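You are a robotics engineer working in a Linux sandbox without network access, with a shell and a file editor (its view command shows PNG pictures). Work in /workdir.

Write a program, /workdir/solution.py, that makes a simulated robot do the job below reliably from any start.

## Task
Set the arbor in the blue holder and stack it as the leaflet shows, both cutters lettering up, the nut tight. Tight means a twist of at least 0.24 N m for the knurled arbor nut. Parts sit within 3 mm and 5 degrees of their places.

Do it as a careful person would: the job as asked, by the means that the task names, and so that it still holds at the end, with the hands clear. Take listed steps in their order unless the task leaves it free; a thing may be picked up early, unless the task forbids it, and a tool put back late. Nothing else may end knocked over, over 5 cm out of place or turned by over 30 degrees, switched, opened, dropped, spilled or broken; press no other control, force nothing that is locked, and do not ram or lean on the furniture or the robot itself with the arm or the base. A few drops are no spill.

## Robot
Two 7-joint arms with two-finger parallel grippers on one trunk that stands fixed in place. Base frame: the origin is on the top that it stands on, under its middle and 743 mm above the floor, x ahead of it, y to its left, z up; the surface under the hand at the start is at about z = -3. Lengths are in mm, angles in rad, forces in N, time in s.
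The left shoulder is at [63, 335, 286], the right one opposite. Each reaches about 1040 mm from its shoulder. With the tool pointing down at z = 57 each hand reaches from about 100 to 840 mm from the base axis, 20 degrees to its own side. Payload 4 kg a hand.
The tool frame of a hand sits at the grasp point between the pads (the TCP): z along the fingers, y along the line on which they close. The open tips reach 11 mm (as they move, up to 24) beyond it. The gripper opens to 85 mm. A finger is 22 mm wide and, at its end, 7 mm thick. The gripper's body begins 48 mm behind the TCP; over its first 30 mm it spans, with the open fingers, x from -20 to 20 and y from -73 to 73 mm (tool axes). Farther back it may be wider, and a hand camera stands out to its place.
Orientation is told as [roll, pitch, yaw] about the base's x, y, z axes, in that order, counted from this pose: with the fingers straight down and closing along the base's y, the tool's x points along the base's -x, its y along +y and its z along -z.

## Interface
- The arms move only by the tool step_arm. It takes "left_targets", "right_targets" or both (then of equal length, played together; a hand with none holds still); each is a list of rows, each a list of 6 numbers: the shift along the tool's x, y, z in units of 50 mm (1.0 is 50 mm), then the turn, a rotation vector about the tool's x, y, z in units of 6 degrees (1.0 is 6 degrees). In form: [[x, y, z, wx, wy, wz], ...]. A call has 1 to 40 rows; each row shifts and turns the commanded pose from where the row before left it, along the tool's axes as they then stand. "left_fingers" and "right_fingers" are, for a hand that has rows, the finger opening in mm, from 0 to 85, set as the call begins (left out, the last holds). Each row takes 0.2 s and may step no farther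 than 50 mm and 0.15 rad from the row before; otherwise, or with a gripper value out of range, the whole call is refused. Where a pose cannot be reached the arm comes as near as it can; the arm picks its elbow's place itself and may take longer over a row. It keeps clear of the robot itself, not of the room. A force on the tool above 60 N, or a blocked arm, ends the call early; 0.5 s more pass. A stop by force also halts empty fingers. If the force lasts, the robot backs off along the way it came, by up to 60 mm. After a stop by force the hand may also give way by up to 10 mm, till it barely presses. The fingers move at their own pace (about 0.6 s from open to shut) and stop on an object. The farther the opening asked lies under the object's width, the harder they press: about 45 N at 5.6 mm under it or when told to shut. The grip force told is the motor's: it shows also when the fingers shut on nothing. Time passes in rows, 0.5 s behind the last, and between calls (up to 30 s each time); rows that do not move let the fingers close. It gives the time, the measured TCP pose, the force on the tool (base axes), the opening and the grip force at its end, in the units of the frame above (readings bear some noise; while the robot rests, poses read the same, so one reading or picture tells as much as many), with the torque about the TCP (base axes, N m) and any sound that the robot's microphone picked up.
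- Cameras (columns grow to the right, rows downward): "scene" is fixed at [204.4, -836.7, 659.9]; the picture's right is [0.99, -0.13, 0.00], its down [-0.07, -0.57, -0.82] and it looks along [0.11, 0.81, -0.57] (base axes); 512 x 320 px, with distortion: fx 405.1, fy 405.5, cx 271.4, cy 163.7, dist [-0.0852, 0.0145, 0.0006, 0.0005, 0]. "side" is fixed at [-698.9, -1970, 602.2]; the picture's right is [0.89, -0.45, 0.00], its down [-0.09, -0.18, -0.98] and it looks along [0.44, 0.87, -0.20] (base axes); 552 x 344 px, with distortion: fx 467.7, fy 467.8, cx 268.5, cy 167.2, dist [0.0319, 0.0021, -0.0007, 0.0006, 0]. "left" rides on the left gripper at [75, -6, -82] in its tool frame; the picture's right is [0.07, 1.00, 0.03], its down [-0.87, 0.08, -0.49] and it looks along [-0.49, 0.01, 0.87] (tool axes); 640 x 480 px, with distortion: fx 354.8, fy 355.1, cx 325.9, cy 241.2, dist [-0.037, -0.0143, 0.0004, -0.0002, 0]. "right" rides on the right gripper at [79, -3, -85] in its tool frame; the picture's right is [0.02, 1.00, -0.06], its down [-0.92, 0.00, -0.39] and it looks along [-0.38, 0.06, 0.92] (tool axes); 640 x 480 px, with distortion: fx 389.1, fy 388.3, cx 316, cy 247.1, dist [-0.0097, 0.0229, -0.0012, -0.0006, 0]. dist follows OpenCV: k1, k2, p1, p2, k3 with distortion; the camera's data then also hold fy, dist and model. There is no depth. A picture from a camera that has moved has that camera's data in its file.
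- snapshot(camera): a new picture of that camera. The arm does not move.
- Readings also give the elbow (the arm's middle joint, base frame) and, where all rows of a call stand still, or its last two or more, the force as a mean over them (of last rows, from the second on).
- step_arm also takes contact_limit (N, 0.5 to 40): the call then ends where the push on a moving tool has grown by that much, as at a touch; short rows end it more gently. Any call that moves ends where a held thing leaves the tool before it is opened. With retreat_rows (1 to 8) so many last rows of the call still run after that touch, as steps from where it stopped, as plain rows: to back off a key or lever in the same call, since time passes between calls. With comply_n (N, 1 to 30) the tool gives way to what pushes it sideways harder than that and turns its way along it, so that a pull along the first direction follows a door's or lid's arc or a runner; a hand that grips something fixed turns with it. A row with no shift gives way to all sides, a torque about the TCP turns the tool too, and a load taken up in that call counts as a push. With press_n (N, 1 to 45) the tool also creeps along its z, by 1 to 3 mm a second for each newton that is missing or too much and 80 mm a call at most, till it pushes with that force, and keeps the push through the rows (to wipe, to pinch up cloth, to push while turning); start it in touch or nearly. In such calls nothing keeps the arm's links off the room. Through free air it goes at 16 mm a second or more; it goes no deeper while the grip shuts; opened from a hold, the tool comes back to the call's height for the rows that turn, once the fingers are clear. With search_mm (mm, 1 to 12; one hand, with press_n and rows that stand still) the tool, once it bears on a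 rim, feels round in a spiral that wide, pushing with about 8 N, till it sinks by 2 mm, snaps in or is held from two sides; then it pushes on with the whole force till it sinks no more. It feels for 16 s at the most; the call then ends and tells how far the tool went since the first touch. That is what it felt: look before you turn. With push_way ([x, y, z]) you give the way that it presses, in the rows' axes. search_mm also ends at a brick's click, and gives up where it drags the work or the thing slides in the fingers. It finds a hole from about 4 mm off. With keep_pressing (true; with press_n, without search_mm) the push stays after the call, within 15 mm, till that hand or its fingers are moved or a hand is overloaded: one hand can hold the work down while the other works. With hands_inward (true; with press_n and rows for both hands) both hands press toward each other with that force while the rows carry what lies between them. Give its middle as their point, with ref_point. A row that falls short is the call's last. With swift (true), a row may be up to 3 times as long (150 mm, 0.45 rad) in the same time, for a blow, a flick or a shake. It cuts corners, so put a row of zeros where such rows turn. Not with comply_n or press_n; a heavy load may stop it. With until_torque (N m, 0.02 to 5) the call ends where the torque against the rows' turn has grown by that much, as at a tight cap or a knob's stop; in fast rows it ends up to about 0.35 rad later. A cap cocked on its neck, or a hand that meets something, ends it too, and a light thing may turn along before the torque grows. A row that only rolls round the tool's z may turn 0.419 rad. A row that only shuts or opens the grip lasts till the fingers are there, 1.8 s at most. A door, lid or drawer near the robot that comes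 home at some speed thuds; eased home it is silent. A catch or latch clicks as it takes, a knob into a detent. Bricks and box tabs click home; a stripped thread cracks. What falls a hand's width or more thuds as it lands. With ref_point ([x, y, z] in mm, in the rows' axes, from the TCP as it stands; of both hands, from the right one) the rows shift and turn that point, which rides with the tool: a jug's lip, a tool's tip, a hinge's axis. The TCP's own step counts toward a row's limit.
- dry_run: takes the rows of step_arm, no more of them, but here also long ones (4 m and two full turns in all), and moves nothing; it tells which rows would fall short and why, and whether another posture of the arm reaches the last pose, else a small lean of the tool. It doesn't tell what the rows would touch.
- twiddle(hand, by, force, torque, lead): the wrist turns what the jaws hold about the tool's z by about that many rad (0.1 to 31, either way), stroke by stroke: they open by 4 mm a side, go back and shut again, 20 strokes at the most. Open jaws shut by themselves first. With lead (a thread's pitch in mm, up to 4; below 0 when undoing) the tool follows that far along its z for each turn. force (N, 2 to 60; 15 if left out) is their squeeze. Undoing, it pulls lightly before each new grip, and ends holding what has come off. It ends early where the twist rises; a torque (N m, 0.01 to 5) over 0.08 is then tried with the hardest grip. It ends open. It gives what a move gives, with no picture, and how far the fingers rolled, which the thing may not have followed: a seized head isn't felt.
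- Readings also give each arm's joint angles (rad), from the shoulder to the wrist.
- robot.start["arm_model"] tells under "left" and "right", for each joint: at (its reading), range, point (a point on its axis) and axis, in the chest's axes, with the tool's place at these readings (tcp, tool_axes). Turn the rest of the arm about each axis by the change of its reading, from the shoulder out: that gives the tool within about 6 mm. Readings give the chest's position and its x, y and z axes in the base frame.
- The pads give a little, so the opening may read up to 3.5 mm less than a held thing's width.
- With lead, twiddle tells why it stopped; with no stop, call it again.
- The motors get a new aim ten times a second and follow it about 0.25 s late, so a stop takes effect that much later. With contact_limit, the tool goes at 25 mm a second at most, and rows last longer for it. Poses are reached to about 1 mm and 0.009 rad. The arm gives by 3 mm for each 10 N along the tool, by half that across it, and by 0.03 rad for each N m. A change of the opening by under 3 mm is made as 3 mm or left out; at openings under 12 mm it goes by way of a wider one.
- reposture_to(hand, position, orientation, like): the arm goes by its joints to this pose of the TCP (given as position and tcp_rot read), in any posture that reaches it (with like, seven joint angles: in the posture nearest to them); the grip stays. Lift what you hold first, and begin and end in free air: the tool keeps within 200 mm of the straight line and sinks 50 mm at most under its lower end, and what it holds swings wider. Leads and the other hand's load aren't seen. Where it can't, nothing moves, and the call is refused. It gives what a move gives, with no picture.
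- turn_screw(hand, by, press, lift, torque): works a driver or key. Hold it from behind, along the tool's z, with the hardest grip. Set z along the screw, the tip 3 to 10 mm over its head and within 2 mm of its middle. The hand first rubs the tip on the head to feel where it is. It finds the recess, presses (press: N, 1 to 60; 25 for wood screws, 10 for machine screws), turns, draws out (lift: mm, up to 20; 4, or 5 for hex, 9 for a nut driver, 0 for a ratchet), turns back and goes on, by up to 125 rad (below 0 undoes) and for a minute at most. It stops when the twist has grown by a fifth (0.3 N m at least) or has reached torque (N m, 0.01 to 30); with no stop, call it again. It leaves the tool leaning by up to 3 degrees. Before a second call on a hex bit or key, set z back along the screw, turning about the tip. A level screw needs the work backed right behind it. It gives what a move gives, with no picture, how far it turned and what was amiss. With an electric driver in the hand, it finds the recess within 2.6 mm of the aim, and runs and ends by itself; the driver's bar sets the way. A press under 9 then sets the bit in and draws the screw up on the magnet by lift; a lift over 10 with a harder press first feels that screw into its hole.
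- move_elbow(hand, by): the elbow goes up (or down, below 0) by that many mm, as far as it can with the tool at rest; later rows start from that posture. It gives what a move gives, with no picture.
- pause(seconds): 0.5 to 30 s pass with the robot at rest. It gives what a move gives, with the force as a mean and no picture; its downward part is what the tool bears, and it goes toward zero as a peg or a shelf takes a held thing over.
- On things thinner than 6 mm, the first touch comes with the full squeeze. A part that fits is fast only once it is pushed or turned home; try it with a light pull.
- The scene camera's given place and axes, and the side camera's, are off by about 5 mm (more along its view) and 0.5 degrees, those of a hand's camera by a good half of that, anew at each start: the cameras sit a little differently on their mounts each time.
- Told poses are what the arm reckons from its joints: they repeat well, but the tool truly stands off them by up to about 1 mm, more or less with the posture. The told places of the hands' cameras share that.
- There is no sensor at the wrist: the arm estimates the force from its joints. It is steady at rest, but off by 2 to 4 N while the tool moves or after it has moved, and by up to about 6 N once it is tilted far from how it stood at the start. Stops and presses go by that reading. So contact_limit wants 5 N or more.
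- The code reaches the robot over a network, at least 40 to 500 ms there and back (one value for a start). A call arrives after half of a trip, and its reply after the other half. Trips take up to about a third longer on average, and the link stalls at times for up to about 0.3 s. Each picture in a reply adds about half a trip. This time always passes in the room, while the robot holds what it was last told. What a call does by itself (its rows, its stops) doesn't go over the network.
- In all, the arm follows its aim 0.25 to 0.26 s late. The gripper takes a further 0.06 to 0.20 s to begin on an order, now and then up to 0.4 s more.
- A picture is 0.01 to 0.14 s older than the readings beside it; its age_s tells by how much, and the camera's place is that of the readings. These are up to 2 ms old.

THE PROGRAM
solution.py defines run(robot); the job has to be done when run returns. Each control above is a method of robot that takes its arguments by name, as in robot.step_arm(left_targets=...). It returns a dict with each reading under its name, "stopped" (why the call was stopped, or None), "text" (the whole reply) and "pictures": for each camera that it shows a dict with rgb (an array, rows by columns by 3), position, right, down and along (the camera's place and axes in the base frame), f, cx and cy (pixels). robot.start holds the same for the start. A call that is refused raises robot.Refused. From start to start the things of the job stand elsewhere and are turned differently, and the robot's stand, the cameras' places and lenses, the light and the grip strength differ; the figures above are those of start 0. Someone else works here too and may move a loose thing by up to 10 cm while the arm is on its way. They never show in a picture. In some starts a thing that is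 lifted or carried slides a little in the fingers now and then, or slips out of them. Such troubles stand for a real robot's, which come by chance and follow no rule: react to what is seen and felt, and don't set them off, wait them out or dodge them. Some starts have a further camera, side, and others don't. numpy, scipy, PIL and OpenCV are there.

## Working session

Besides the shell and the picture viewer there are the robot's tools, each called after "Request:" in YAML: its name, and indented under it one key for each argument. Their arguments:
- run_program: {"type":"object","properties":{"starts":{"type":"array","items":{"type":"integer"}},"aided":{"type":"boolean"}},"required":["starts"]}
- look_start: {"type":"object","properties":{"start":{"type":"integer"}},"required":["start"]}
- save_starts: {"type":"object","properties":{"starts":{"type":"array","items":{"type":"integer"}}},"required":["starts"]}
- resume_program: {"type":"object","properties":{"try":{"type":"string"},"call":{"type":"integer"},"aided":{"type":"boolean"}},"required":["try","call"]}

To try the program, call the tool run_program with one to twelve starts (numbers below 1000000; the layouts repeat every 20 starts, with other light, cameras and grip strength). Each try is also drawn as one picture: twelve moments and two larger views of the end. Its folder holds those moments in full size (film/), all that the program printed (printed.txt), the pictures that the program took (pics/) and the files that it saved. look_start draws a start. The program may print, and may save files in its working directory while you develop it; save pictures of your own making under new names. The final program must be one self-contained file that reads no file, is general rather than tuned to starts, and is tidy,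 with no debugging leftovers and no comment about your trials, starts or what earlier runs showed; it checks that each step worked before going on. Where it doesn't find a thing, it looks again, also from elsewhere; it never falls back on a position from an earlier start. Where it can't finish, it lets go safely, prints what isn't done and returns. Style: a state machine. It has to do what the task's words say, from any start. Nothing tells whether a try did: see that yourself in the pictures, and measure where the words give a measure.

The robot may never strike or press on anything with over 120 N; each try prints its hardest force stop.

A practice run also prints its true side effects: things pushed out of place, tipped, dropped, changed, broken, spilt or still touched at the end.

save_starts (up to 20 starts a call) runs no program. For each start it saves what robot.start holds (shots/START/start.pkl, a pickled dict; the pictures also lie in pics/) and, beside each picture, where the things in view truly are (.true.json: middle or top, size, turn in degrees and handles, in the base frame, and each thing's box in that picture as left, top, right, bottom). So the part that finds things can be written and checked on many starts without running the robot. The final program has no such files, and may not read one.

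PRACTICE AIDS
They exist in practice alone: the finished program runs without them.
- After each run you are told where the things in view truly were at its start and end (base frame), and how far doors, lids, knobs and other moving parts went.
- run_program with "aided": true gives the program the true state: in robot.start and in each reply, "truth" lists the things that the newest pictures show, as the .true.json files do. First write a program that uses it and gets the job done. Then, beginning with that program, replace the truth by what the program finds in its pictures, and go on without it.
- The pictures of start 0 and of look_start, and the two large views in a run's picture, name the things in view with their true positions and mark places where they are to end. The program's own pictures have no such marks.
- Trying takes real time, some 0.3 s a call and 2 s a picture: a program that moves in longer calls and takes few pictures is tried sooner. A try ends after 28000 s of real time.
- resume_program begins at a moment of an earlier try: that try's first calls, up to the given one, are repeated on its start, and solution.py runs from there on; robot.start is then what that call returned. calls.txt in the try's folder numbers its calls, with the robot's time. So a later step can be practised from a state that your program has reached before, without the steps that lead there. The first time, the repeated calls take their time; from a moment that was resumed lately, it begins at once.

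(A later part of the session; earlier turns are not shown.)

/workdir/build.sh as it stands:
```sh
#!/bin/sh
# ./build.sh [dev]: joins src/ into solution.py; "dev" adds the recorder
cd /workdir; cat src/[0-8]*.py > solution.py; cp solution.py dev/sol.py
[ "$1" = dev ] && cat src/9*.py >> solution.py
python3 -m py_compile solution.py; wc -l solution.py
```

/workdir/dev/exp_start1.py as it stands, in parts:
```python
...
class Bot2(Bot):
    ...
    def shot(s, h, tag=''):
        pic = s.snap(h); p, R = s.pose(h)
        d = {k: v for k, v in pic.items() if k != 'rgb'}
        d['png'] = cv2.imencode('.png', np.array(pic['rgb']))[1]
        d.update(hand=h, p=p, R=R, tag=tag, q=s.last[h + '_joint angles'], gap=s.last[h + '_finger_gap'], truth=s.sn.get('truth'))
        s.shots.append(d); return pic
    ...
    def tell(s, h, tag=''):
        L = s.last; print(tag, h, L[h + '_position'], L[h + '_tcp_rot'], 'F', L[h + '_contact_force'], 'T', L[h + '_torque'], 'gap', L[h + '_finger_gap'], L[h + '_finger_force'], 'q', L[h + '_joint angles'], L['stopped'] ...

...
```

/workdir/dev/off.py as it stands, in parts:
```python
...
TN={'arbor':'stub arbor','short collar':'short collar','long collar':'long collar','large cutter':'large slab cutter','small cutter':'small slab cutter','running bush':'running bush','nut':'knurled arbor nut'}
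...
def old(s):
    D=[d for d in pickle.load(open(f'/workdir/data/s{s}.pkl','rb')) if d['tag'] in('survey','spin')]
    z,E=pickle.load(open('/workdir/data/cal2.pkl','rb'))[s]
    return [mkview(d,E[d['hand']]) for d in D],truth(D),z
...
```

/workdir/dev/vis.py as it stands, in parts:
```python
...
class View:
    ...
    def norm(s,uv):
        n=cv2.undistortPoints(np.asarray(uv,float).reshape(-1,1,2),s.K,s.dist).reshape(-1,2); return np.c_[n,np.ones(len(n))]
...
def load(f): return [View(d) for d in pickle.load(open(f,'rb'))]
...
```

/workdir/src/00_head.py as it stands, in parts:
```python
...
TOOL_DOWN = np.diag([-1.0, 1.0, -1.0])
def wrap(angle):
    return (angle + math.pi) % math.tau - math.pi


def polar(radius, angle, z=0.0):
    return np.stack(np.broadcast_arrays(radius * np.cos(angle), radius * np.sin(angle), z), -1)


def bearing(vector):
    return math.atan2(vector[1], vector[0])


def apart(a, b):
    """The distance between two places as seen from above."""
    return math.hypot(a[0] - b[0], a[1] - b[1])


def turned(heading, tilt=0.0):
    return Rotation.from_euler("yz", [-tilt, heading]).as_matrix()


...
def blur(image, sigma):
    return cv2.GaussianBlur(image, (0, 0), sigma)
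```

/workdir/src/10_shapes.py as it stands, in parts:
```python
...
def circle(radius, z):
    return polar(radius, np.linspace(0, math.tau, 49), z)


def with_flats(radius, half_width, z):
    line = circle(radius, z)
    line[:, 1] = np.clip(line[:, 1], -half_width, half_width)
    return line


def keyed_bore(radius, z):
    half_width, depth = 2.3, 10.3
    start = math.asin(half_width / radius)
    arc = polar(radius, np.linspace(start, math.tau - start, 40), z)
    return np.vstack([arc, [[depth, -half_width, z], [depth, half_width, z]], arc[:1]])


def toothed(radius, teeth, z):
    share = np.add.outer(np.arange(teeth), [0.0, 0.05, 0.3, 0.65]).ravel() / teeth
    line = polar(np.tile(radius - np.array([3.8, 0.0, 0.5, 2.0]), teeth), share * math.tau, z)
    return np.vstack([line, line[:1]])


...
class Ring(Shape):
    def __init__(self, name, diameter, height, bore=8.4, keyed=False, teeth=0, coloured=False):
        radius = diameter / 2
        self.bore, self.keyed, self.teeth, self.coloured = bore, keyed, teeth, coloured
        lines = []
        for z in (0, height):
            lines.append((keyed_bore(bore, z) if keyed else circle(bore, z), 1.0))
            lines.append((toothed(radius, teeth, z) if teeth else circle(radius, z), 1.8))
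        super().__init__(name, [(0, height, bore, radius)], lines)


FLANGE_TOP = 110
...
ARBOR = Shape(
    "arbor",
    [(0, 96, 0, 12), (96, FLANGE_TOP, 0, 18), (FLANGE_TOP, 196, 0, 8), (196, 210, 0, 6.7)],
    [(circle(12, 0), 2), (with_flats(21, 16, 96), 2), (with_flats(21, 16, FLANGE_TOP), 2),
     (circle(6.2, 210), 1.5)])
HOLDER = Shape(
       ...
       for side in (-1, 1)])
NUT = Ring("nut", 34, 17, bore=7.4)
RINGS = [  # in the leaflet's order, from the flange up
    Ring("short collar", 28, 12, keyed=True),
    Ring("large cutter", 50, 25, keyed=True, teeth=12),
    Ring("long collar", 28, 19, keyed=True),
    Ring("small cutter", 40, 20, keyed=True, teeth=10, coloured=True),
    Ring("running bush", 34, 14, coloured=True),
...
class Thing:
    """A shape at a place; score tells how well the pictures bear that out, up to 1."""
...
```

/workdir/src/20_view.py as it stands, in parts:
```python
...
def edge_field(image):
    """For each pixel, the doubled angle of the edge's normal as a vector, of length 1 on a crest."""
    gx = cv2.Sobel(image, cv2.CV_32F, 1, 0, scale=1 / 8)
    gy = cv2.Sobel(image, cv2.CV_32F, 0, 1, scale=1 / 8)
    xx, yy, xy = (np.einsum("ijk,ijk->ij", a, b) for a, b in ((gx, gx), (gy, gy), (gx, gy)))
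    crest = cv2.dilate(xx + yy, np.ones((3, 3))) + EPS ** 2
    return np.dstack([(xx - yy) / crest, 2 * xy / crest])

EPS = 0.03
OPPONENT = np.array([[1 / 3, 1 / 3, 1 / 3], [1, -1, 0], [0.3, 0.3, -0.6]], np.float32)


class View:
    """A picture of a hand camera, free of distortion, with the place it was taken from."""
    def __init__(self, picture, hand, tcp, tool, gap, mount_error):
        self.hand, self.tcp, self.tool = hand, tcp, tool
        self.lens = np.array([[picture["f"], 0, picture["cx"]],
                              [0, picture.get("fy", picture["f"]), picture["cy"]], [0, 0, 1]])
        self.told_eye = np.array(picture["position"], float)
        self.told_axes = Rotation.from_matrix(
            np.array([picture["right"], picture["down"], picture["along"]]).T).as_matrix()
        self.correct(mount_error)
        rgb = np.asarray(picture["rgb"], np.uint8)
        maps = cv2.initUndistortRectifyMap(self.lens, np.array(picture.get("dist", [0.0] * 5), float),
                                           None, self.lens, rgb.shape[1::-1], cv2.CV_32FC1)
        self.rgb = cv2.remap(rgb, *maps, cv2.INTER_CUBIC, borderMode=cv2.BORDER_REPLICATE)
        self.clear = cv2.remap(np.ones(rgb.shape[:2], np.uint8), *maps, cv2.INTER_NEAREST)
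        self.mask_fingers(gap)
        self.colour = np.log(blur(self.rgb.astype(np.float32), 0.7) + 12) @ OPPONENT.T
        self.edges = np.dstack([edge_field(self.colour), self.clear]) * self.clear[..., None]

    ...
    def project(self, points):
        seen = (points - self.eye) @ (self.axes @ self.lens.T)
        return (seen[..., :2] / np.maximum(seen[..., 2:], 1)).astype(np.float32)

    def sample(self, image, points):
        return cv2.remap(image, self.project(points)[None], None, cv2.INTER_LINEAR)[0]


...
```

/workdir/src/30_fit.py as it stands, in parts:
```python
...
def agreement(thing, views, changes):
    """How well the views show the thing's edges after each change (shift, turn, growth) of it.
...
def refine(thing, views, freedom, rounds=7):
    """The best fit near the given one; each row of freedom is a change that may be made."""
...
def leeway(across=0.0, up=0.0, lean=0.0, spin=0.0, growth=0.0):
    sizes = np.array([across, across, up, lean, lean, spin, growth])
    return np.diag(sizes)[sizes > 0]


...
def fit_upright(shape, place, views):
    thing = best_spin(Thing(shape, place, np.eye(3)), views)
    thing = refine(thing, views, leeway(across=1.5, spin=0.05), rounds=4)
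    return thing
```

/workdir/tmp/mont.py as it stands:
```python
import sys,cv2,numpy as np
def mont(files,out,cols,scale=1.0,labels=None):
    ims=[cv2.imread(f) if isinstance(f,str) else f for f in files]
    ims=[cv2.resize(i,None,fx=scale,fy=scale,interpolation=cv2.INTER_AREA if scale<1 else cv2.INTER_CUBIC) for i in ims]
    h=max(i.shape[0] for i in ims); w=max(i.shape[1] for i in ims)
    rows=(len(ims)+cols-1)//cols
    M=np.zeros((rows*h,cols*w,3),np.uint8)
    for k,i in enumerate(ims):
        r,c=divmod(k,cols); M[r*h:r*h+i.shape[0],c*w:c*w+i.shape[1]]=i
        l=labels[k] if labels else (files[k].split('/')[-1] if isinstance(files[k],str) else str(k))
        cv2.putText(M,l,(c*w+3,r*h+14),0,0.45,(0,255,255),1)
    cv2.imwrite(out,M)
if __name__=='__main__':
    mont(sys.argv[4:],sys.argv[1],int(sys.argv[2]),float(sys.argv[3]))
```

View /workdir/tmp/m1.png

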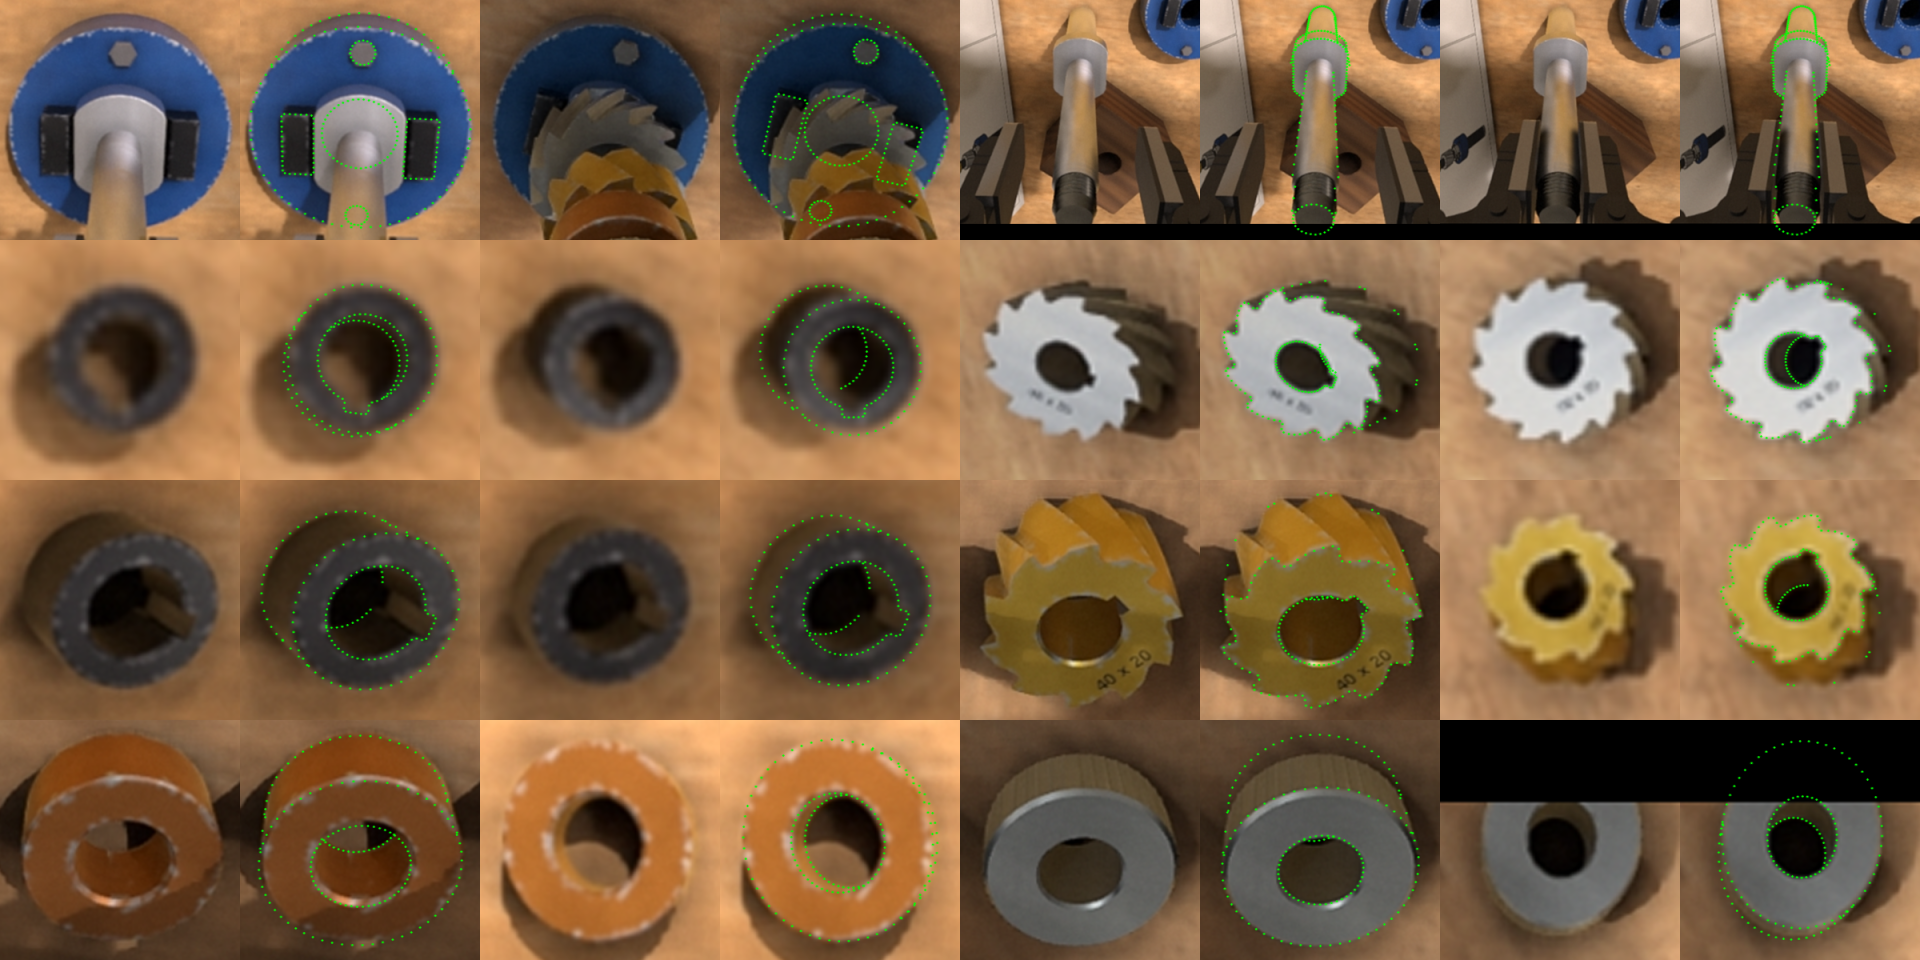

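```bash
cd /workdir && cat > tmp/d3.py <<'E'
import sys; sys.path.insert(0,'dev')
from off import *
from collections import defaultdict
R=defaultdict(lambda:0);X={}
def scan(key,f,V,xs,mk):
    X[key]=xs;R[key]=R[key]+np.array([agreement(replace(f,shape=S(f.shape,mk(x))),V,np.zeros(7))[0] for x in xs])/8
class S(Shape):
    def __init__(s,sh,lines): super().__init__('x',sh.tubes,[(l,0.7) for l in lines])
for s in (1,2,5,8,11,14,17,19):
    V,T,z=old(s);o=''
    for sh in [ARBOR]+RINGS:
        t=T[TN[sh.name]];f=fit_upright(sh,np.r_[t['centre'][:2],z],V);o+=f" {math.degrees(wrap(f.yaw-math.radians(t['yaw']))):.0f}"
        f=replace(f,axes=turned(math.radians(t['yaw'])));n=sh.name;h=sh.height
        if sh is ARBOR:
            scan('a top',f,V,np.arange(4,8,.2),lambda x:[circle(x,210)])
            scan('a topz',f,V,np.arange(206,214,.5),lambda x:[circle(6,x)])
            scan('a fl',f,V,np.arange(106,114,.5),lambda x:[with_flats(21,16,x)])
            scan('a flr',f,V,np.arange(-1.4,1,.2),lambda x:[with_flats(21+x,16+x,110)])
            scan('a flb',f,V,np.arange(90,104,.5),lambda x:[with_flats(21,16,x)])
            scan('a foot',f,V,np.arange(7,14,.25),lambda x:[circle(x,0)])
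            continue
        scan(n+' bore',f,V,np.arange(6,10,.1),lambda x:[circle(x,h)])
        scan(n+' bore0',f,V,np.arange(6,10,.1),lambda x:[circle(x,0)])
        if sh.teeth:
            scan(n+' twist',f,V,np.arange(0,360/sh.teeth,1.),lambda x:[toothed(sh.radius,sh.teeth,0)@turned(math.radians(x)).T])
            scan(n+' phase',f,V,np.arange(-5,5,.5),lambda x:[toothed(sh.radius,sh.teeth,h)@turned(math.radians(x)).T])
            scan(n+' r',f,V,np.arange(-1,1,.1),lambda x:[toothed(sh.radius+x,sh.teeth,h)])
        else:
            scan(n+' r',f,V,np.arange(-1.5,1,.1),lambda x:[circle(sh.radius+x,h)])
            scan(n+' r0',f,V,np.arange(-1.5,1,.1),lambda x:[circle(sh.radius+x,0)])
    print(s,o)
for k in R: print(k,round(X[k][R[k].argmax()],2),R[k].max().round(2),R[k].min().round(2),end=' ; ')
E
python3 tmp/d3.py
```

```text
Traceback (most recent call last):
  File "/workdir/tmp/d3.py", line 16, in <module>
    scan('a topz',f,V,np.arange(206,214,.5),lambda x:[circle(6,x)])
    ~~~~^^^^^^^^^^^^^^^^^^^^^^^^^^^^^^^^^^^^^^^^^^^^^^^^^^^^^^^^^^^
  File "/workdir/tmp/d3.py", line 6, in scan
    X[key]=xs;R[key]=R[key]+np.array([agreement(replace(f,shape=S(f.shape,mk(x))),V,np.zeros(7))[0] for x in xs])/8
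                                      ~~~~~~~~~^^^^^^^^^^^^^^^^^^^^^^^^^^^^^^^^^^^^^^^^^^^^^^^^^
  File "/workdir/dev/sol.py", line 290, in agreement
    if view.sample(view.clear, thing.foot + edges[:, :3] @ thing.axes.T).mean() < 0.4:
       ~~~~~~~~~~~^^^^^^^^^^^^^^^^^^^^^^^^^^^^^^^^^^^^^^^^^^^^^^^^^^^^^^
  File "/workdir/dev/sol.py", line 224, in sample
    return cv2.remap(image, self.project(points)[None], None, cv2.INTER_LINEAR)[0]
           ~~~~~~~~~^^^^^^^^^^^^^^^^^^^^^^^^^^^^^^^^^^^^^^^^^^^^^^^^^^^^^^^^^^^
cv2.error: OpenCV(4.12.0) /io/opencv/modules/imgproc/src/imgwarp.cpp:1703: error: (-215:Assertion failed) !_map1.empty() in function 'remap'
```

```bash
cd /workdir && sed -i 's/if view.sample(view.clear, thing.foot + edges\[:, :3\] @ thing.axes.T).mean() < 0.4:/if len(edges) == 0 or view.sample(view.clear, thing.foot + edges[:, :3] @ thing.axes.T).mean() < 0.4:/' src/30_fit.py && ./build.sh && python3 tmp/d3.py
```

```text
394 solution.py
1  -1 4 -1 1 1 -134 122
2  179 -4 -2 -142 1 -36 -115
5  1 -2 -1 105 -106 -150 172
8  -179 -1 -1 -7 38 -35 -84
11  -179 -170 -0 -81 3 -54 42
14  -2 1 -1 -109 2 -155 -84
17  180 0 -1 -3 2 138 37
19  -179 120 -1 -78 3 147 71
a top 5.6 0.47 0.29 ; a topz 210.0 0.44 0.34 ; a fl 109.5 0.6 0.39 ; a flr -0.0 0.6 0.34 ; a flb 99.5 0.4 0.22 ; a foot 7.0 0.46 0.3 ; short collar bore 7.8 0.5 0.19 ; short collar bore0 9.2 0.56 0.07 ; short collar r -0.5 0.62 0.4 ; short collar r0 -0.6 0.64 0.34 ; large cutter bore 7.5 0.63 0.15 ; large cutter bore0 9.0 0.35 0.2 ; large cutter twist 29.0 0.32 0.21 ; large cutter phase -1.0 0.49 0.2 ; large cutter r -0.0 0.48 0.35 ; long collar bore 7.2 0.48 0.18 ; long collar bore0 9.2 0.51 0.2 ; long collar r -0.7 0.59 0.35 ; long collar r0 -0.6 0.61 0.33 ; small cutter bore 7.5 0.61 0.19 ; small cutter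 bore0 9.0 0.29 0.15 ; small cutter twist 34.0 0.35 0.24 ; small cutter phase 2.5 0.33 0.1 ; small cutter r 0.7 0.34 0.16 ; running bush bore 7.5 0.58 0.21 ; running bush bore0 9.0 0.4 0.12 ; running bush r -0.2 0.45 0.35 ; running bush r0 -0.6 0.6 0.34 ; nut bore 6.5 0.71 0.07 ; nut bore0 8.2 0.64 0.33 ; nut r -0.1 0.74 0.41 ; nut r0 -1.5 0.64 0.31 ; 
```

```bash
cd /workdir && python3 - <<'E'
import re
s=open('src/20_view.py').read()
s=s.replace("+ EPS ** 2","+ (1.0 + 0.015 * image[..., 0]) ** 2").replace("\nEPS = 0.03\n","\n\n")
s=s.replace("np.log(blur(self.rgb.astype(np.float32), 0.7) + 12) @ OPPONENT.T","blur(self.rgb.astype(np.float32), 0.6) @ OPPONENT.T")
open('src/20_view.py','w').write(s)
E
./build.sh && python3 tmp/d3.py
```

```text
394 solution.py
1  -0 2 -1 -1 1 -133 121
2  180 -2 -2 -0 2 -36 -114
5  1 -2 -1 -3 2 -143 178
8  -179 -3 -1 -2 2 50 141
11  -180 -166 -1 -0 3 -58 -168
14  -0 -4 -1 -110 2 51 -91
17  179 -6 -1 -0 2 78 104
19  -179 -4 -1 -73 2 144 -138
a top 5.6 0.48 0.3 ; a topz 210.0 0.46 0.35 ; a fl 109.5 0.62 0.4 ; a flr -0.0 0.62 0.36 ; a flb 99.5 0.43 0.22 ; a foot 7.0 0.49 0.34 ; short collar bore 8.0 0.5 0.16 ; short collar bore0 9.2 0.64 0.07 ; short collar r -0.3 0.63 0.43 ; short collar r0 -0.6 0.7 0.44 ; large cutter bore 8.0 0.66 0.19 ; large cutter bore0 9.0 0.36 0.18 ; large cutter twist 29.0 0.35 0.24 ; large cutter phase -1.0 0.5 0.16 ; large cutter r -0.3 0.5 0.3 ; long collar bore 7.6 0.49 0.18 ; long collar bore0 9.2 0.6 0.21 ; long collar r -0.4 0.63 0.42 ; long collar r0 -0.5 0.65 0.4 ; small cutter bore 8.1 0.65 0.18 ; small cutter bore0 9.0 0.31 0.13 ; small cutter twist 35.0 0.36 0.24 ; small cutter phase 2.0 0.39 0.13 ; small cutter r 0.4 0.38 0.18 ; running bush bore 7.9 0.65 0.24 ; running bush bore0 9.0 0.44 0.11 ; running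 bush r -0.1 0.51 0.38 ; running bush r0 -0.6 0.61 0.36 ; nut bore 7.1 0.77 0.08 ; nut bore0 8.2 0.6 0.26 ; nut r -0.3 0.75 0.49 ; nut r0 -1.5 0.6 0.31 ; 
```

```bash
cd /workdir && cat > tmp/d4.py <<'E'
import sys; sys.path.insert(0,'dev')
from off import *
from collections import defaultdict
A=defaultdict(list)
a=np.arange(-30,30,.125);Y,X=np.meshgrid(-a,a,indexing='ij')
for s in (1,2,5,8,11,14,17,19,3,4,7,9):
    V,T,z=old(s)
    for sh in [ARBOR,RINGS[1],RINGS[3]]:
        t=T[TN[sh.name]];f=Thing(sh,np.r_[t['centre'][:2],z],turned(math.radians(t['yaw'])));f=refine(f,V,leeway(across=.5))
        for v in V:
            if agreement(f,[v],np.zeros(7))[0]<0.25: continue
            P=f.foot+np.stack([X,Y,0*X+(110 if sh is ARBOR else sh.height)],-1)@f.axes.T
            if sh is ARBOR:
                b=wrap(bearing(v.eye-f.foot)-f.yaw)
                if apart(v.eye,f.foot)>110 and (abs(b)<.8 or abs(b)>2.3):
                    sg=1 if abs(b)<1 else -1
                    Q=f.foot+np.stack([0*X+9*sg,X*2*sg,Y*2+152],-1)@f.axes.T;A['side',sg].append(cv2.remap(v.rgb,v.project(Q),None,2))
            else: A[sh.name].append(cv2.remap(v.rgb,v.project(P),None,2))
o=[]
for k,l in A.items():
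    im=np.median(l,0);im=np.clip(im+2.0*(im-blur(im,9)),0,255).astype('u1')[...,::-1].copy()
    for sh in RINGS:
        if sh.name==k:
            for e in sh.rims[sh.rims[:,2]>1]: cv2.circle(im,(int((e[0]+30)*8),int((30-e[1])*8)),1,(0,0,255),-1)
    o.append(im)
mont(o,'tmp/m1.png',4,1,[str(k) for k in A])
E
python3 tmp/d4.py
```

```text
(no output)
```

View /workdir/tmp/m1.png

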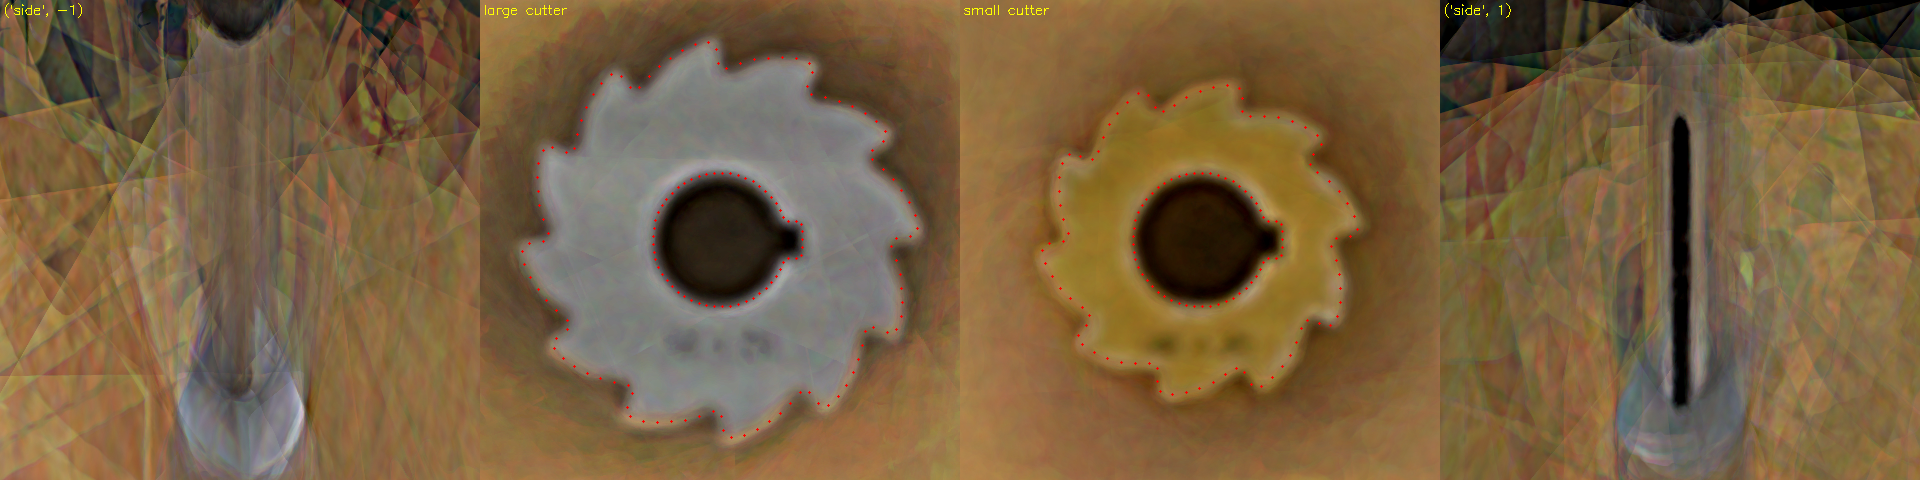

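```bash
cd /workdir && grep -n -B1 twiddle runs/012_start1/calls.txt | cut -c1-200; grep -E "^tw|^in|^\[|^\{" runs/012_start1/printed.txt | cut -c1-420 | tail -18; cat > tmp/d5.py <<'E'
import sys; sys.path.insert(0,'dev')
from off import *
L=[]
for s in (1,2,5,8,11):
    V,T,z=old(s);L+=[v for v in V if v.sample(v.clear,np.array([[0,0,120.]]))[0]]
o=[];a=np.arange(-200,200,1.);X,Y=np.meshgrid(-a,-a,indexing='ij')
def g(im):
    im=im.astype('u1')[...,::-1].copy();im[::50,::3]=im[::3,::50]=(0,255,0);return im
for h in (90,110,130):
    o.append(g(np.nanmedian([cv2.remap(v.rgb.astype('f4'),v.project(np.stack([X,Y,0*X+h],-1)),None,1,borderValue=(np.nan,)*3) for v in L],0)))
o.append(cv2.resize(cv2.imread('start0/pics/000_side.png')[120:220,165:265],None,fx=4,fy=4,interpolation=2))
mont(o,'tmp/m1.png',4,1,['90','110','130',''])
E
python3 tmp/d5.py 2>/dev/null
```

```text
201-201 326.5 s snapshot
202:202 380.9 s twiddle
203-203 381.0 s snapshot
204:204 443.4 s twiddle
205-205 443.8 s snapshot
206:206 499.9 s twiddle
207-207 500.0 s snapshot
208:208 540.0 s twiddle
in 114.3 right [286.9, 42.1, 136.5] [-0.001, 0.0, 1.843] F [-2.6, 0.0, 1.3] T [0.02, -0.58, -0.05] gap 33.5 44.7 q [-1.398, -0.906, -1.778, 1.777, -0.934, 1.281, -1.433] stopped in row 13 (right hand): the force on the tool changed by as much as was asked; the commanded pose now lies on the row's line, as far along as the tool got 
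in 136.3 right [287.2, 40.8, 158.5] [0.0, 0.002, -0.839] F [0.1, -0.9, 0.4] T [0.32, -0.04, -0.13] gap 33.3 44.6 q [-1.632, -0.579, -2.325, 1.758, -0.49, 1.019, 1.792] stopped in row 4 (right hand): the force on the tool changed by as much as was asked; the commanded pose now lies on the row's line, as far along as the tool got 
tw 133.4 right [286.5, 41.0, 155.6] [-0.007, 0.007, 2.88] F [-0.3, 0.7, -0.4] T [0.09, 0.02, -0.29] gap 50.4 0.1 q [-1.377, -0.89, -1.731, 1.763, -0.916, 1.318, -0.403] None 
{'stopped': None, 't': 380.9, 'fingers rolled': 12.008, 'strokes': 5, 'pictures': {}}
['t: 380.9', 'fingers rolled: 12.008', 'strokes: 5']
[{'name': 'knurled arbor nut', 'centre': [287.0, 41.0, 140.0], 'size': [34.0, 34.0, 17.0], 'yaw': -139.0, 'tilt': 0, 'foot_top_z': [131.0, 148.0]}]
tw 132.3 right [287.4, 36.8, 154.5] [0.021, 0.002, -1.414] F [-0.7, -1.0, -0.8] T [0.22, -0.25, -0.06] gap 49.7 0.0 q [-1.88, -0.482, -2.726, 1.799, -0.227, 0.894, 0.979] None 
{'stopped': None, 't': 443.4, 'fingers rolled': 10.577, 'strokes': 4, 'pictures': {}}
['t: 443.4', 'fingers rolled: 10.577', 'strokes: 4']
[{'name': 'knurled arbor nut', 'centre': [287.0, 41.0, 137.0], 'size': [34.0, 34.0, 17.0], 'yaw': -24.0, 'tilt': 0, 'foot_top_z': [129.0, 146.0]}]
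tw 132.3 right [286.0, 41.9, 154.5] [-0.013, 0.014, 2.3] F [-0.6, -1.1, -0.6] T [0.29, -0.26, -0.18] gap 50.4 0.1 q [-1.368, -0.89, -1.735, 1.761, -0.908, 1.307, -0.997] None 
{'stopped': None, 't': 499.9, 'fingers rolled': 12.008, 'strokes': 5, 'pictures': {}}
['t: 499.9', 'fingers rolled: 12.008', 'strokes: 5']
[{'name': 'knurled arbor nut', 'centre': [287.0, 41.0, 134.0], 'size': [34.0, 34.0, 17.0], 'yaw': 9.0, 'tilt': 0, 'foot_top_z': [126.0, 143.0]}]
tw 131.5 right [287.0, 41.0, 153.7] [0.014, -0.007, -1.166] F [-1.2, 0.7, -0.4] T [-0.05, -0.35, -0.25] gap 50.4 0.0 q [-1.672, -0.559, -2.412, 1.773, -0.429, 0.967, 1.403] the twist at the wrist rose to the torque asked for 
{'stopped': 'the twist at the wrist rose to the torque asked for', 't': 540.0, 'fingers rolled': 3.351, 'strokes': 4, 'pictures': {}}
['t: 540.0', 'fingers rolled: 3.351', 'strokes: 4', 'stopped: the twist at the wrist rose to the torque asked for']
[{'name': 'knurled arbor nut', 'centre': [287.0, 41.0, 133.0], 'size': [34.0, 34.0, 17.0], 'yaw': 173.0, 'tilt': 0, 'foot_top_z': [125.0, 142.0]}]
```

View /workdir/tmp/m1.png

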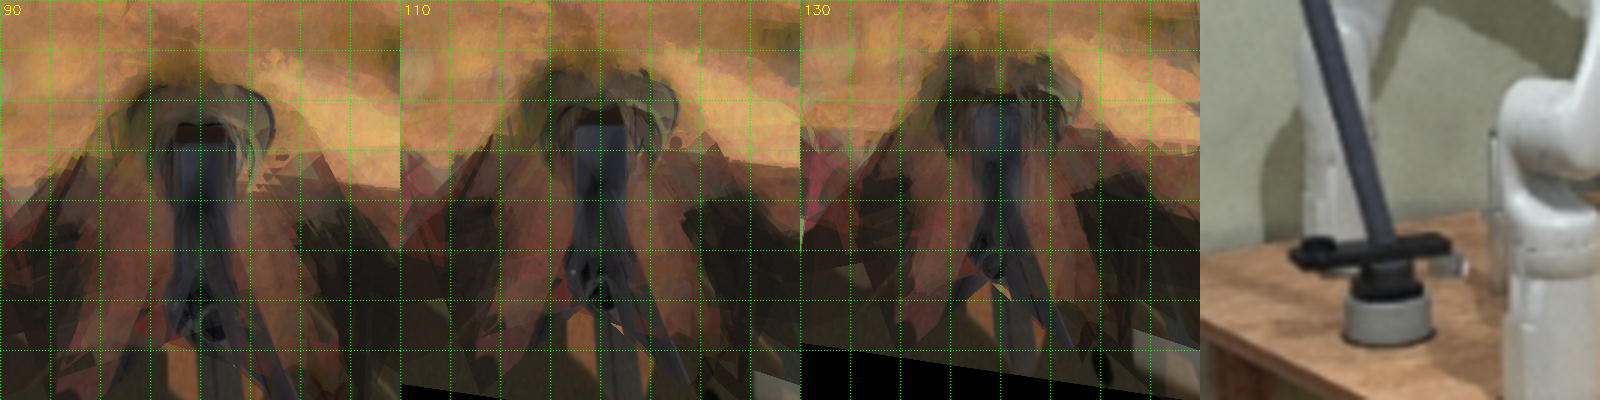

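```bash
cd /workdir && sed -n '/^def run/,$p' runs/008_start11/solution.py; python3 - <<'E'
import pickle,numpy as np
for s in range(20):
    d=pickle.load(open(f'shots/{s}/start.pkl','rb'))
    print(s,*[np.round(d[h+k]).astype(int).tolist() for h in('left','right') for k in('_position','_elbow')],d['left_tcp_rot'][2],d['right_tcp_rot'][2],d['left_joint angles'][6],d['right_joint angles'][6])
print([j['range'] for j in d['arm_model']['left']['joints']] if 'joints' in d['arm_model']['left'] else d['arm_model']['left'])
E
```

```text
def run(robot):
    b = Bot2(robot)
    PARK = {'left': [300, 400, 420], 'right': [260, -330, 420]}
    for h in SH:
        p = b.pose(h)[0]; b.go(h, [p[0], p[1], 400]); b.tell(h, 'up')
    for h in SH:
        b.go(h, PARK[h], az(h, PARK[h]) - SIDE[h] * 1.4)
        repost(b, h, PARK[h], - SIDE[h] * 1.4); b.tell(h, 'park')
    ST = {'left': [(230, 420, -1.6), (430, 330, -1.2), (430, 110, -2.2), (190, 150, -1.6), (310, 60, 0.3)],
          'right': [(330, -260, 1.6), (430, -60, 2.2), (170, -130, 1.6), (250, 30, 0.8), (340, 150, -0.6)]}
    for h in SH:
        for x, y, rel in ST[h]:
            phi = az(h, (x, y)) + rel; R = orient(phi, 0.35)
            p = np.array([x, y, 440]) - R @ b.cam[h][0]
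            b.go(h, p, phi, 0.35, still=2); b.shot(h, 'survey'); b.tell(h, 'survey')
        p = [290, 60 * SIDE[h], 300]
        for rel in (-2.1, -0.7, 0.7, 2.1):
            b.go(h, p, az(h, p) + rel, 0, still=2); b.shot(h, 'spin'); b.tell(h, 'spin')
        b.go(h, p, fingers=0, still=4); b.shot(h, 'shut')
        b.go(h, p, fingers=30, still=4); b.shot(h, 'half')
        b.go(h, PARK[h], az(h, PARK[h]) - SIDE[h] * 1.4, fingers=85); b.tell(h, 'park')
    b.save()
QUIET=True
0 [458, 42, 363] [215, 243, 667] [508, -423, 285] [259, -236, 645] 0.0 0.0 2.471 -2.478
1 [437, 143, 329] [197, 340, 684] [480, -256, 302] [235, -450, 649] 0.0 0.0 2.475 2.489
2 [480, 256, 293] [225, 432, 659] [433, -155, 302] [193, -345, 685] -0.002 -0.002 2.557 2.492
3 [445, 118, 251] [226, 314, 672] [407, -214, 343] [149, -390, 693] -0.003 0.0 2.436 2.566
4 [460, 5, 365] [230, 219, 654] [468, -444, 295] [223, -258, 667] 0.0 0.0 2.416 -2.475
5 [494, 383, 353] [211, 248, 670] [373, -48, 348] [155, -272, 692] 0.0 0.0 -2.677 2.365
6 [468, 276, 307] [211, 451, 660] [435, -148, 282] [204, -343, 681] 0.0 0.0 2.564 2.464
7 [537, 82, 288] [293, 277, 632] [354, -293, 352] [145, -527, 648] 0.003 0.001 2.484 2.32
8 [405, 363, 338] [163, 562, 621] [375, -24, 266] [168, -235, 681] 0.003 0.0 2.464 2.368
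9 [456, 56, 262] [239, 265, 661] [460, -416, 265] [216, -241, 667] 0.0 0.0 2.398 -2.499
10 [484, 344, 302] [251, 554, 587] [454, -75, 355] [211, -275, 675] 0.0 0.0 2.426 2.475
11 [433, 154, 323] [177, 327, 690] [488, -240, 288] [225, -398, 667] -0.002 0.0 2.571 2.62
12 [495, 385, 325] [234, 209, 649] [368, -78, 339] [144, -294, 697] -0.002 -0.002 -2.527 2.396
13 [386, 564, 318] [153, 364, 695] [376, 28, 345] [171, -211, 674] -0.002 -0.001 -2.409 2.299
14 [504, 204, 269] [273, 407, 641] [433, -154, 260] [210, -348, 679] 0.0 0.0 2.438 2.45
15 [494, 225, 283] [238, 393, 662] [446, -108, 323] [211, -311, 678] 0.0 0.004 2.583 2.456
16 [434, 152, 330] [189, 343, 686] [427, -171, 353] [171, -350, 691] 0.0 -0.007 2.501 2.548
17 [452, 527, 274] [217, 339, 676] [374, -35, 290] [166, -254, 686] 0.0 0.0 -2.447 2.353
18 [542, -37, 291] [300, 163, 589] [473, -543, 336] [236, -337, 668] 0.0 -0.004 2.473 -2.409
19 [399, 229, 303] [168, 430, 680] [374, -46, 318] [158, -266, 690] 0.0 -0.002 2.443 2.365
{'at': [-0.68103, 0.37123, -1.31109, 1.70955, 0.36826, 1.34809, 2.44381], 'range': [[-3.05433, 3.05433], [-2.19911, 2.19911], [-3.05433, 3.05433], [0.03491, 2.53073], [-3.05433, 3.05433], [-2.04204, 2.04204], [-3.05433, 3.05433]], 'point': [[60.0, 330.0, -128.3], [56.6, 334.2, 0.0], [111.9, 387.2, 196.1], [167.8, 430.4, 394.4], [320.2, 295.0, 350.5], [399.3, 228.5, 327.1], [399.2, 228.5, 159.6]], 'axis': [[0.0, 0.0, -1.0], [-0.6295, 0.777, 0.0], [0.2819, 0.2284, 0.9319], [0.5381, 0.7665, -0.3507], [0.7477, -0.6261, -0.2212], [0.6421, 0.7666, 0.0004], [0.0, 0.0005, -1.0]], 'slides': [False, False, False, False, False, False, False], 'tcp': [399.2, 228.5, 17.6], 'tool_axes': [[-1.0, -0.0007, 0.0], [-0.0007, 1.0, 0.0005], [0.0, 0.0005, -1.0]]}
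```

```bash
cd /workdir && python3 - <<'E'
s=open('src/10_shapes.py').read()
s=s.replace("half_width, depth = 2.3, 10.3","half_width, depth = 2.1, 10.1")
s=s.replace('''def toothed(radius, teeth, z):
    share = np.add.outer(np.arange(teeth), [0.0, 0.05, 0.3, 0.65]).ravel() / teeth
    line = polar(np.tile(radius - np.array([3.8, 0.0, 0.5, 2.0]), teeth), share * math.tau, z)
''','''def toothed(radius, z, count, first_angle, depth):
    angles = np.add.outer(np.arange(count), [0, 0.04, 0.35, 0.7]).ravel() / count * math.tau
    line = polar(np.tile(radius - depth * np.array([1, 0, 0.17, 0.58]), count), angles + first_angle, z)
''')
s=s.replace("bore=8.4, keyed=False, teeth=0","bore=8.2, keyed=False, teeth=()").replace("toothed(radius, teeth, z) if","toothed(radius, z, *teeth) if")
s=s.replace("teeth=12","teeth=(12, -0.015, 4.0)").replace("teeth=10","teeth=(10, 0.035, 3.3)").replace("bore=7.4","bore=7.2")
s=s.replace('''    [(0, 96, 0, 12), (96, FLANGE_TOP, 0, 18), (FLANGE_TOP, 196, 0, 8), (196, 210, 0, 6.7)],
    [(circle(12, 0), 2), (with_flats(21, 16, 96), 2), (with_flats(21, 16, FLANGE_TOP), 2),
     (circle(6.2, 210), 1.5)])''','''    [(0, 98, 0, 12), (98, FLANGE_TOP, 0, 19), (FLANGE_TOP, 196, 0, 8), (196, 210, 0, 6.7)],
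    [(with_flats(21, 16, 98), 2), (with_flats(21, 16, FLANGE_TOP), 1.5), (circle(5.7, 210), 1.5),
     ([[9.5, y, z] for y, z in ((2, 112), (2, 180), (-2, 180), (-2, 112))], 4)])''')
open('src/10_shapes.py','w').write(s)
s=open('src/00_head.py').read()
s=s.replace('''    return Rotation.from_euler("yz", [-tilt, heading]).as_matrix()''','''    """Axes whose x points to this heading, raised by the tilt."""
    return Rotation.from_euler("yz", np.stack(np.broadcast_arrays(-tilt, heading), -1)).as_matrix()''')
open('src/00_head.py','w').write(s)
E
cat > src/40_arm.py <<'E'


# ---------------------------------------------------------------- the arms
# A pose of a hand is [x, y, z, heading, tilt]: the heading is that of the camera's side,
# and a tilt above 0 leans the hand so that the camera comes over the fingers.

UPPER_ARM, FOREARM, HAND_LENGTH = 420.8, 314.4, 309.5


class Trouble(Exception):
    """A step did not come out as it should."""


def tool_axes(pose):
    return turned(pose[..., 3], pose[..., 4]) * [1, -1, -1]


def between(start, end, step=40.0, turn=0.13):
    """Evenly spaced poses that lead from one pose to another."""
    way = end - start
    count = max(1, math.ceil(max(np.linalg.norm(way[:3]) / step, np.linalg.norm(way[3:]) / turn)))
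    return start + way * np.linspace(0, 1, count + 1)[1:, None]


class Arm:
    def __init__(self, robot, hand):
        self.robot, self.hand = robot, hand
        self.side = 1 if hand == "left" else -1
        self.shoulder = np.array([60, 330 * self.side, 286])
        self.rest = np.array([305, 330 * self.side, 675, 0, 0.6])
        self.mount_error = np.zeros(6)
        self.pose = np.zeros(5)
        self.read(robot.start)

    def read(self, reply):
        def reading(name):
            return np.array(reply[f"{self.hand}_{name}"], float)

        self.tool = Rotation.from_euler("xyz", reading("tcp_rot")).as_matrix() @ TOOL_DOWN
        heading = self.pose[3] + wrap(bearing(self.tool[:, 1]) + math.pi / 2 - self.pose[3])
        self.pose = np.r_[reading("position"), heading, math.atan2(self.tool[2, 0], -self.tool[2, 2])]
        self.gap, self.elbow = float(reading("finger_gap")), reading("elbow")
        self.force, self.torque = reading("contact_force"), reading("torque")
        self.joints = reading("joint angles")
        return reply.get("stopped")

    def posture(self, poses):
        """The joint angles, the elbow and the wrist for these poses, with the elbow up."""
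        axes = tool_axes(poses)
        wrist = poses[:, :3] - HAND_LENGTH * axes[:, :, 2]
        x, y, z = (wrist - self.shoulder).T
        span = (x * x + y * y + z * z - UPPER_ARM ** 2 - FOREARM ** 2) / (2 * UPPER_ARM * FOREARM)
        swing, bend = np.arctan2(y, x), np.arccos(np.clip(span, -1, 1))
        lean = (np.arctan2(np.hypot(x, y), z)
                - np.arctan2(FOREARM * np.sin(bend), UPPER_ARM + FOREARM * np.cos(bend)))
        hand = turned(swing, -lean - bend).transpose(0, 2, 1) @ axes * [-1, -1, 1]
        roll = np.arctan2(hand[:, 1, 2] * hand[:, 0, 2], hand[:, 0, 2] ** 2)
        pitch = np.arccos(np.clip(hand[:, 2, 2], -1, 1)) * np.sign(hand[:, 0, 2])
        twist = np.arctan2(hand[:, 1, 0] - hand[:, 0, 1], hand[:, 0, 0] + hand[:, 1, 1])
        joints = np.stack([-self.side * swing, lean, 0 * lean, bend, self.side * roll, pitch,
                           self.side * (twist - roll)], 1)
        elbow = self.shoulder + UPPER_ARM * polar(np.sin(lean), swing, np.cos(lean))
        return joints, elbow, wrist

    def rows(self, poses):
        places = np.vstack([self.pose[:3], poses[:, :3]])
        axes = np.concatenate([self.tool[None], tool_axes(poses)])
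        shifts = np.einsum("nij,ni->nj", axes[:-1], np.diff(places, axis=0))
        turns = Rotation.from_matrix(axes[:-1].transpose(0, 2, 1) @ axes[1:]).as_rotvec()
        return np.hstack([shifts / 50, turns / math.radians(6)]).tolist()

    def step(self, rows, gap=None, **options):
        if gap is not None:
            options[f"{self.hand}_fingers"] = float(np.clip(gap, 0, 85))
        return self.read(self.robot.step_arm(**{f"{self.hand}_targets": rows}, **options))

    def travel(self, poses, **options):
        """Pass through these poses in free air."""
        for leg in np.array_split(poses, math.ceil(len(poses) / 38)):
            rows = self.rows(leg) + [[0.0] * 6] * 2
            self.pose[3] = leg[-1, 3]
            stopped = self.step(rows, **options)
            if stopped or np.linalg.norm(self.pose[:3] - leg[-1, :3]) > 12:
                raise Trouble(f"the {self.hand} hand did not arrive: {stopped or 'out of reach'}")

    def move(self, pose, **options):
        self.travel(between(self.pose, pose), **options)

    def reposture(self, pose):
        """Go to a pose by the joints, which brings the elbow up."""
        orientation = Rotation.from_matrix(tool_axes(pose) @ TOOL_DOWN).as_euler("xyz")
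        reply = self.robot.reposture_to(hand=self.hand, position=pose[:3].tolist(), orientation=orientation.tolist(),
                                        like=self.posture(pose[None])[0][0].tolist())
        self.pose[3] = pose[3]
        if self.read(reply):
            raise Trouble(f"the {self.hand} arm was stopped: {reply['stopped']}")

    def fingers(self, gap):
        self.step([[0.0] * 6] * 3, gap)

    def look(self):
        picture = self.robot.snapshot(camera=self.hand)["pictures"][self.hand]
        return View(picture, self.hand, self.pose[:3], self.tool, self.gap, self.mount_error)

    def lookout(self, x, y, degrees, tilt, height):
        """The pose with the wrist at this place; y and the heading count toward the arm's own side."""
        pose = np.array([x, y * self.side, height, math.radians(degrees) * self.side, tilt])
        pose[:2] += HAND_LENGTH * tool_axes(pose)[:2, 2]
        return pose


LOOKOUTS = [  # wrist x, wrist y, heading in degrees, tilt
    (240, 100, 100, 0.0), (280, 230, 105, 0.35), (300, 250, 70, 0.35), (290, 100, 10, 0.35),
    (260, 100, 0, 0.0), (270, 240, -40, 0.0), (300, 300, -90, 0.1), (380, 120, -100, 0.35),
    (380, 250, -150, 0.0), (250, 170, -170, 0.35),
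]
E
cat > src/99_dev.py <<'E'


# ---- DEV RECORDER
import pickle as _pk, time as _tm, traceback as _tb
np.set_printoptions(precision=2, suppress=True, linewidth=200)
_S = []; _L = open('log.txt', 'w'); _TAG = ['']
def dbg(*a): print(*a, file=_L, flush=True)
def _look(self):
    r = self.robot.snapshot(camera=self.hand); pic = r['pictures'][self.hand]
    d = {k: v for k, v in pic.items() if k != 'rgb'}
    d.update(png=cv2.imencode('.png', np.array(pic['rgb']))[1], hand=self.hand, p=self.pose[:3].copy(), R=self.tool, gap=self.gap, truth=r.get('truth'), tag=_TAG[0], err=self.mount_error)
    _S.append(d); dbg('   shot', len(_S) - 1)
    return View(pic, self.hand, self.pose[:3], self.tool, self.gap, self.mount_error)
Arm.look = _look
_read0 = Arm.read
def _read(self, reply):
    s = _read0(self, reply)
    dbg(f"   t{reply['t']} {self.hand[0]}", self.pose[:3], np.round(self.pose[3:], 3).tolist(), 'lean %.3f' % self.tool[2, 1], 'g', self.gap, 'F', self.force, 'T', self.torque, 'q', self.joints, (s or '')[:110], reply.get('sound', '') or '')
    return s
Arm.read = _read
_run0 = run
def run(robot):
    t = _tm.time()
    try: _run0(robot)
    except BaseException: print(_tb.format_exc()[-900:])
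    finally: _pk.dump(_S, open('shots.pkl', 'wb')); print('real', round(_tm.time() - t), 'pics', len(_S))
E
cat > src/80_job.py <<'E'
def run(robot):
    arms=[Arm(robot,h) for h in('left','right')]
    for a in arms: a.move(np.r_[a.pose[:2],420,a.pose[3:]])
    for a in sorted(arms,key=lambda a:-a.side*a.pose[1]): a.reposture(a.rest)
    for a in arms:
        for l in LOOKOUTS:
            a.move(a.lookout(*l,400)); dbg('want',a.lookout(*l,400),a.posture(a.pose[None])[0]); a.look()
        a.reposture(a.rest)
E
./build.sh dev
```

```text
545 solution.py
```

Request:
run_program:
  starts: [6]
  aided: true

```text
start 6: the program ran to its end; ended at 91 s after 46 calls; force stops 0; side effects: none; picture: runs/014_start6/film.png
truly, at the start (base frame, mm): stub arbor middle [356.0, -76.0, 97.0], turned -81.0 degrees; short collar middle [317.0, -29.0, -2.0], turned -46.0 degrees; large slab cutter middle [229.0, -92.0, 5.0], turned -53.0 degrees; long collar middle [306.0, 61.0, 2.0], turned 141.0 degrees; small slab cutter middle [143.0, 87.0, 2.0], turned -156.0 degrees; running bush middle [32.0, 114.0, -1.0], turned -121.0 degrees; knurled arbor nut middle [308.0, 205.0, 1.0], turned -51.0 degrees; leaflet middle [477.0, -159.0, 116.0], turned -133.0 degrees; arbor block middle [449.0, 148.0, 37.0], turned -165.0 degrees
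truly, at the end (base frame, mm): stub arbor middle [356.0, -76.0, 97.0], turned -81.0 degrees; short collar middle [317.0, -29.0, -2.0], turned -46.0 degrees; large slab cutter middle [229.0, -92.0, 5.0], turned -53.0 degrees; long collar middle [306.0, 61.0, 2.0], turned 141.0 degrees; small slab cutter middle [143.0, 87.0, 2.0], turned -156.0 degrees; running bush middle [32.0, 114.0, -1.0], turned -121.0 degrees; knurled arbor nut middle [308.0, 205.0, 1.0], turned -51.0 degrees
real 71 pics 20
```

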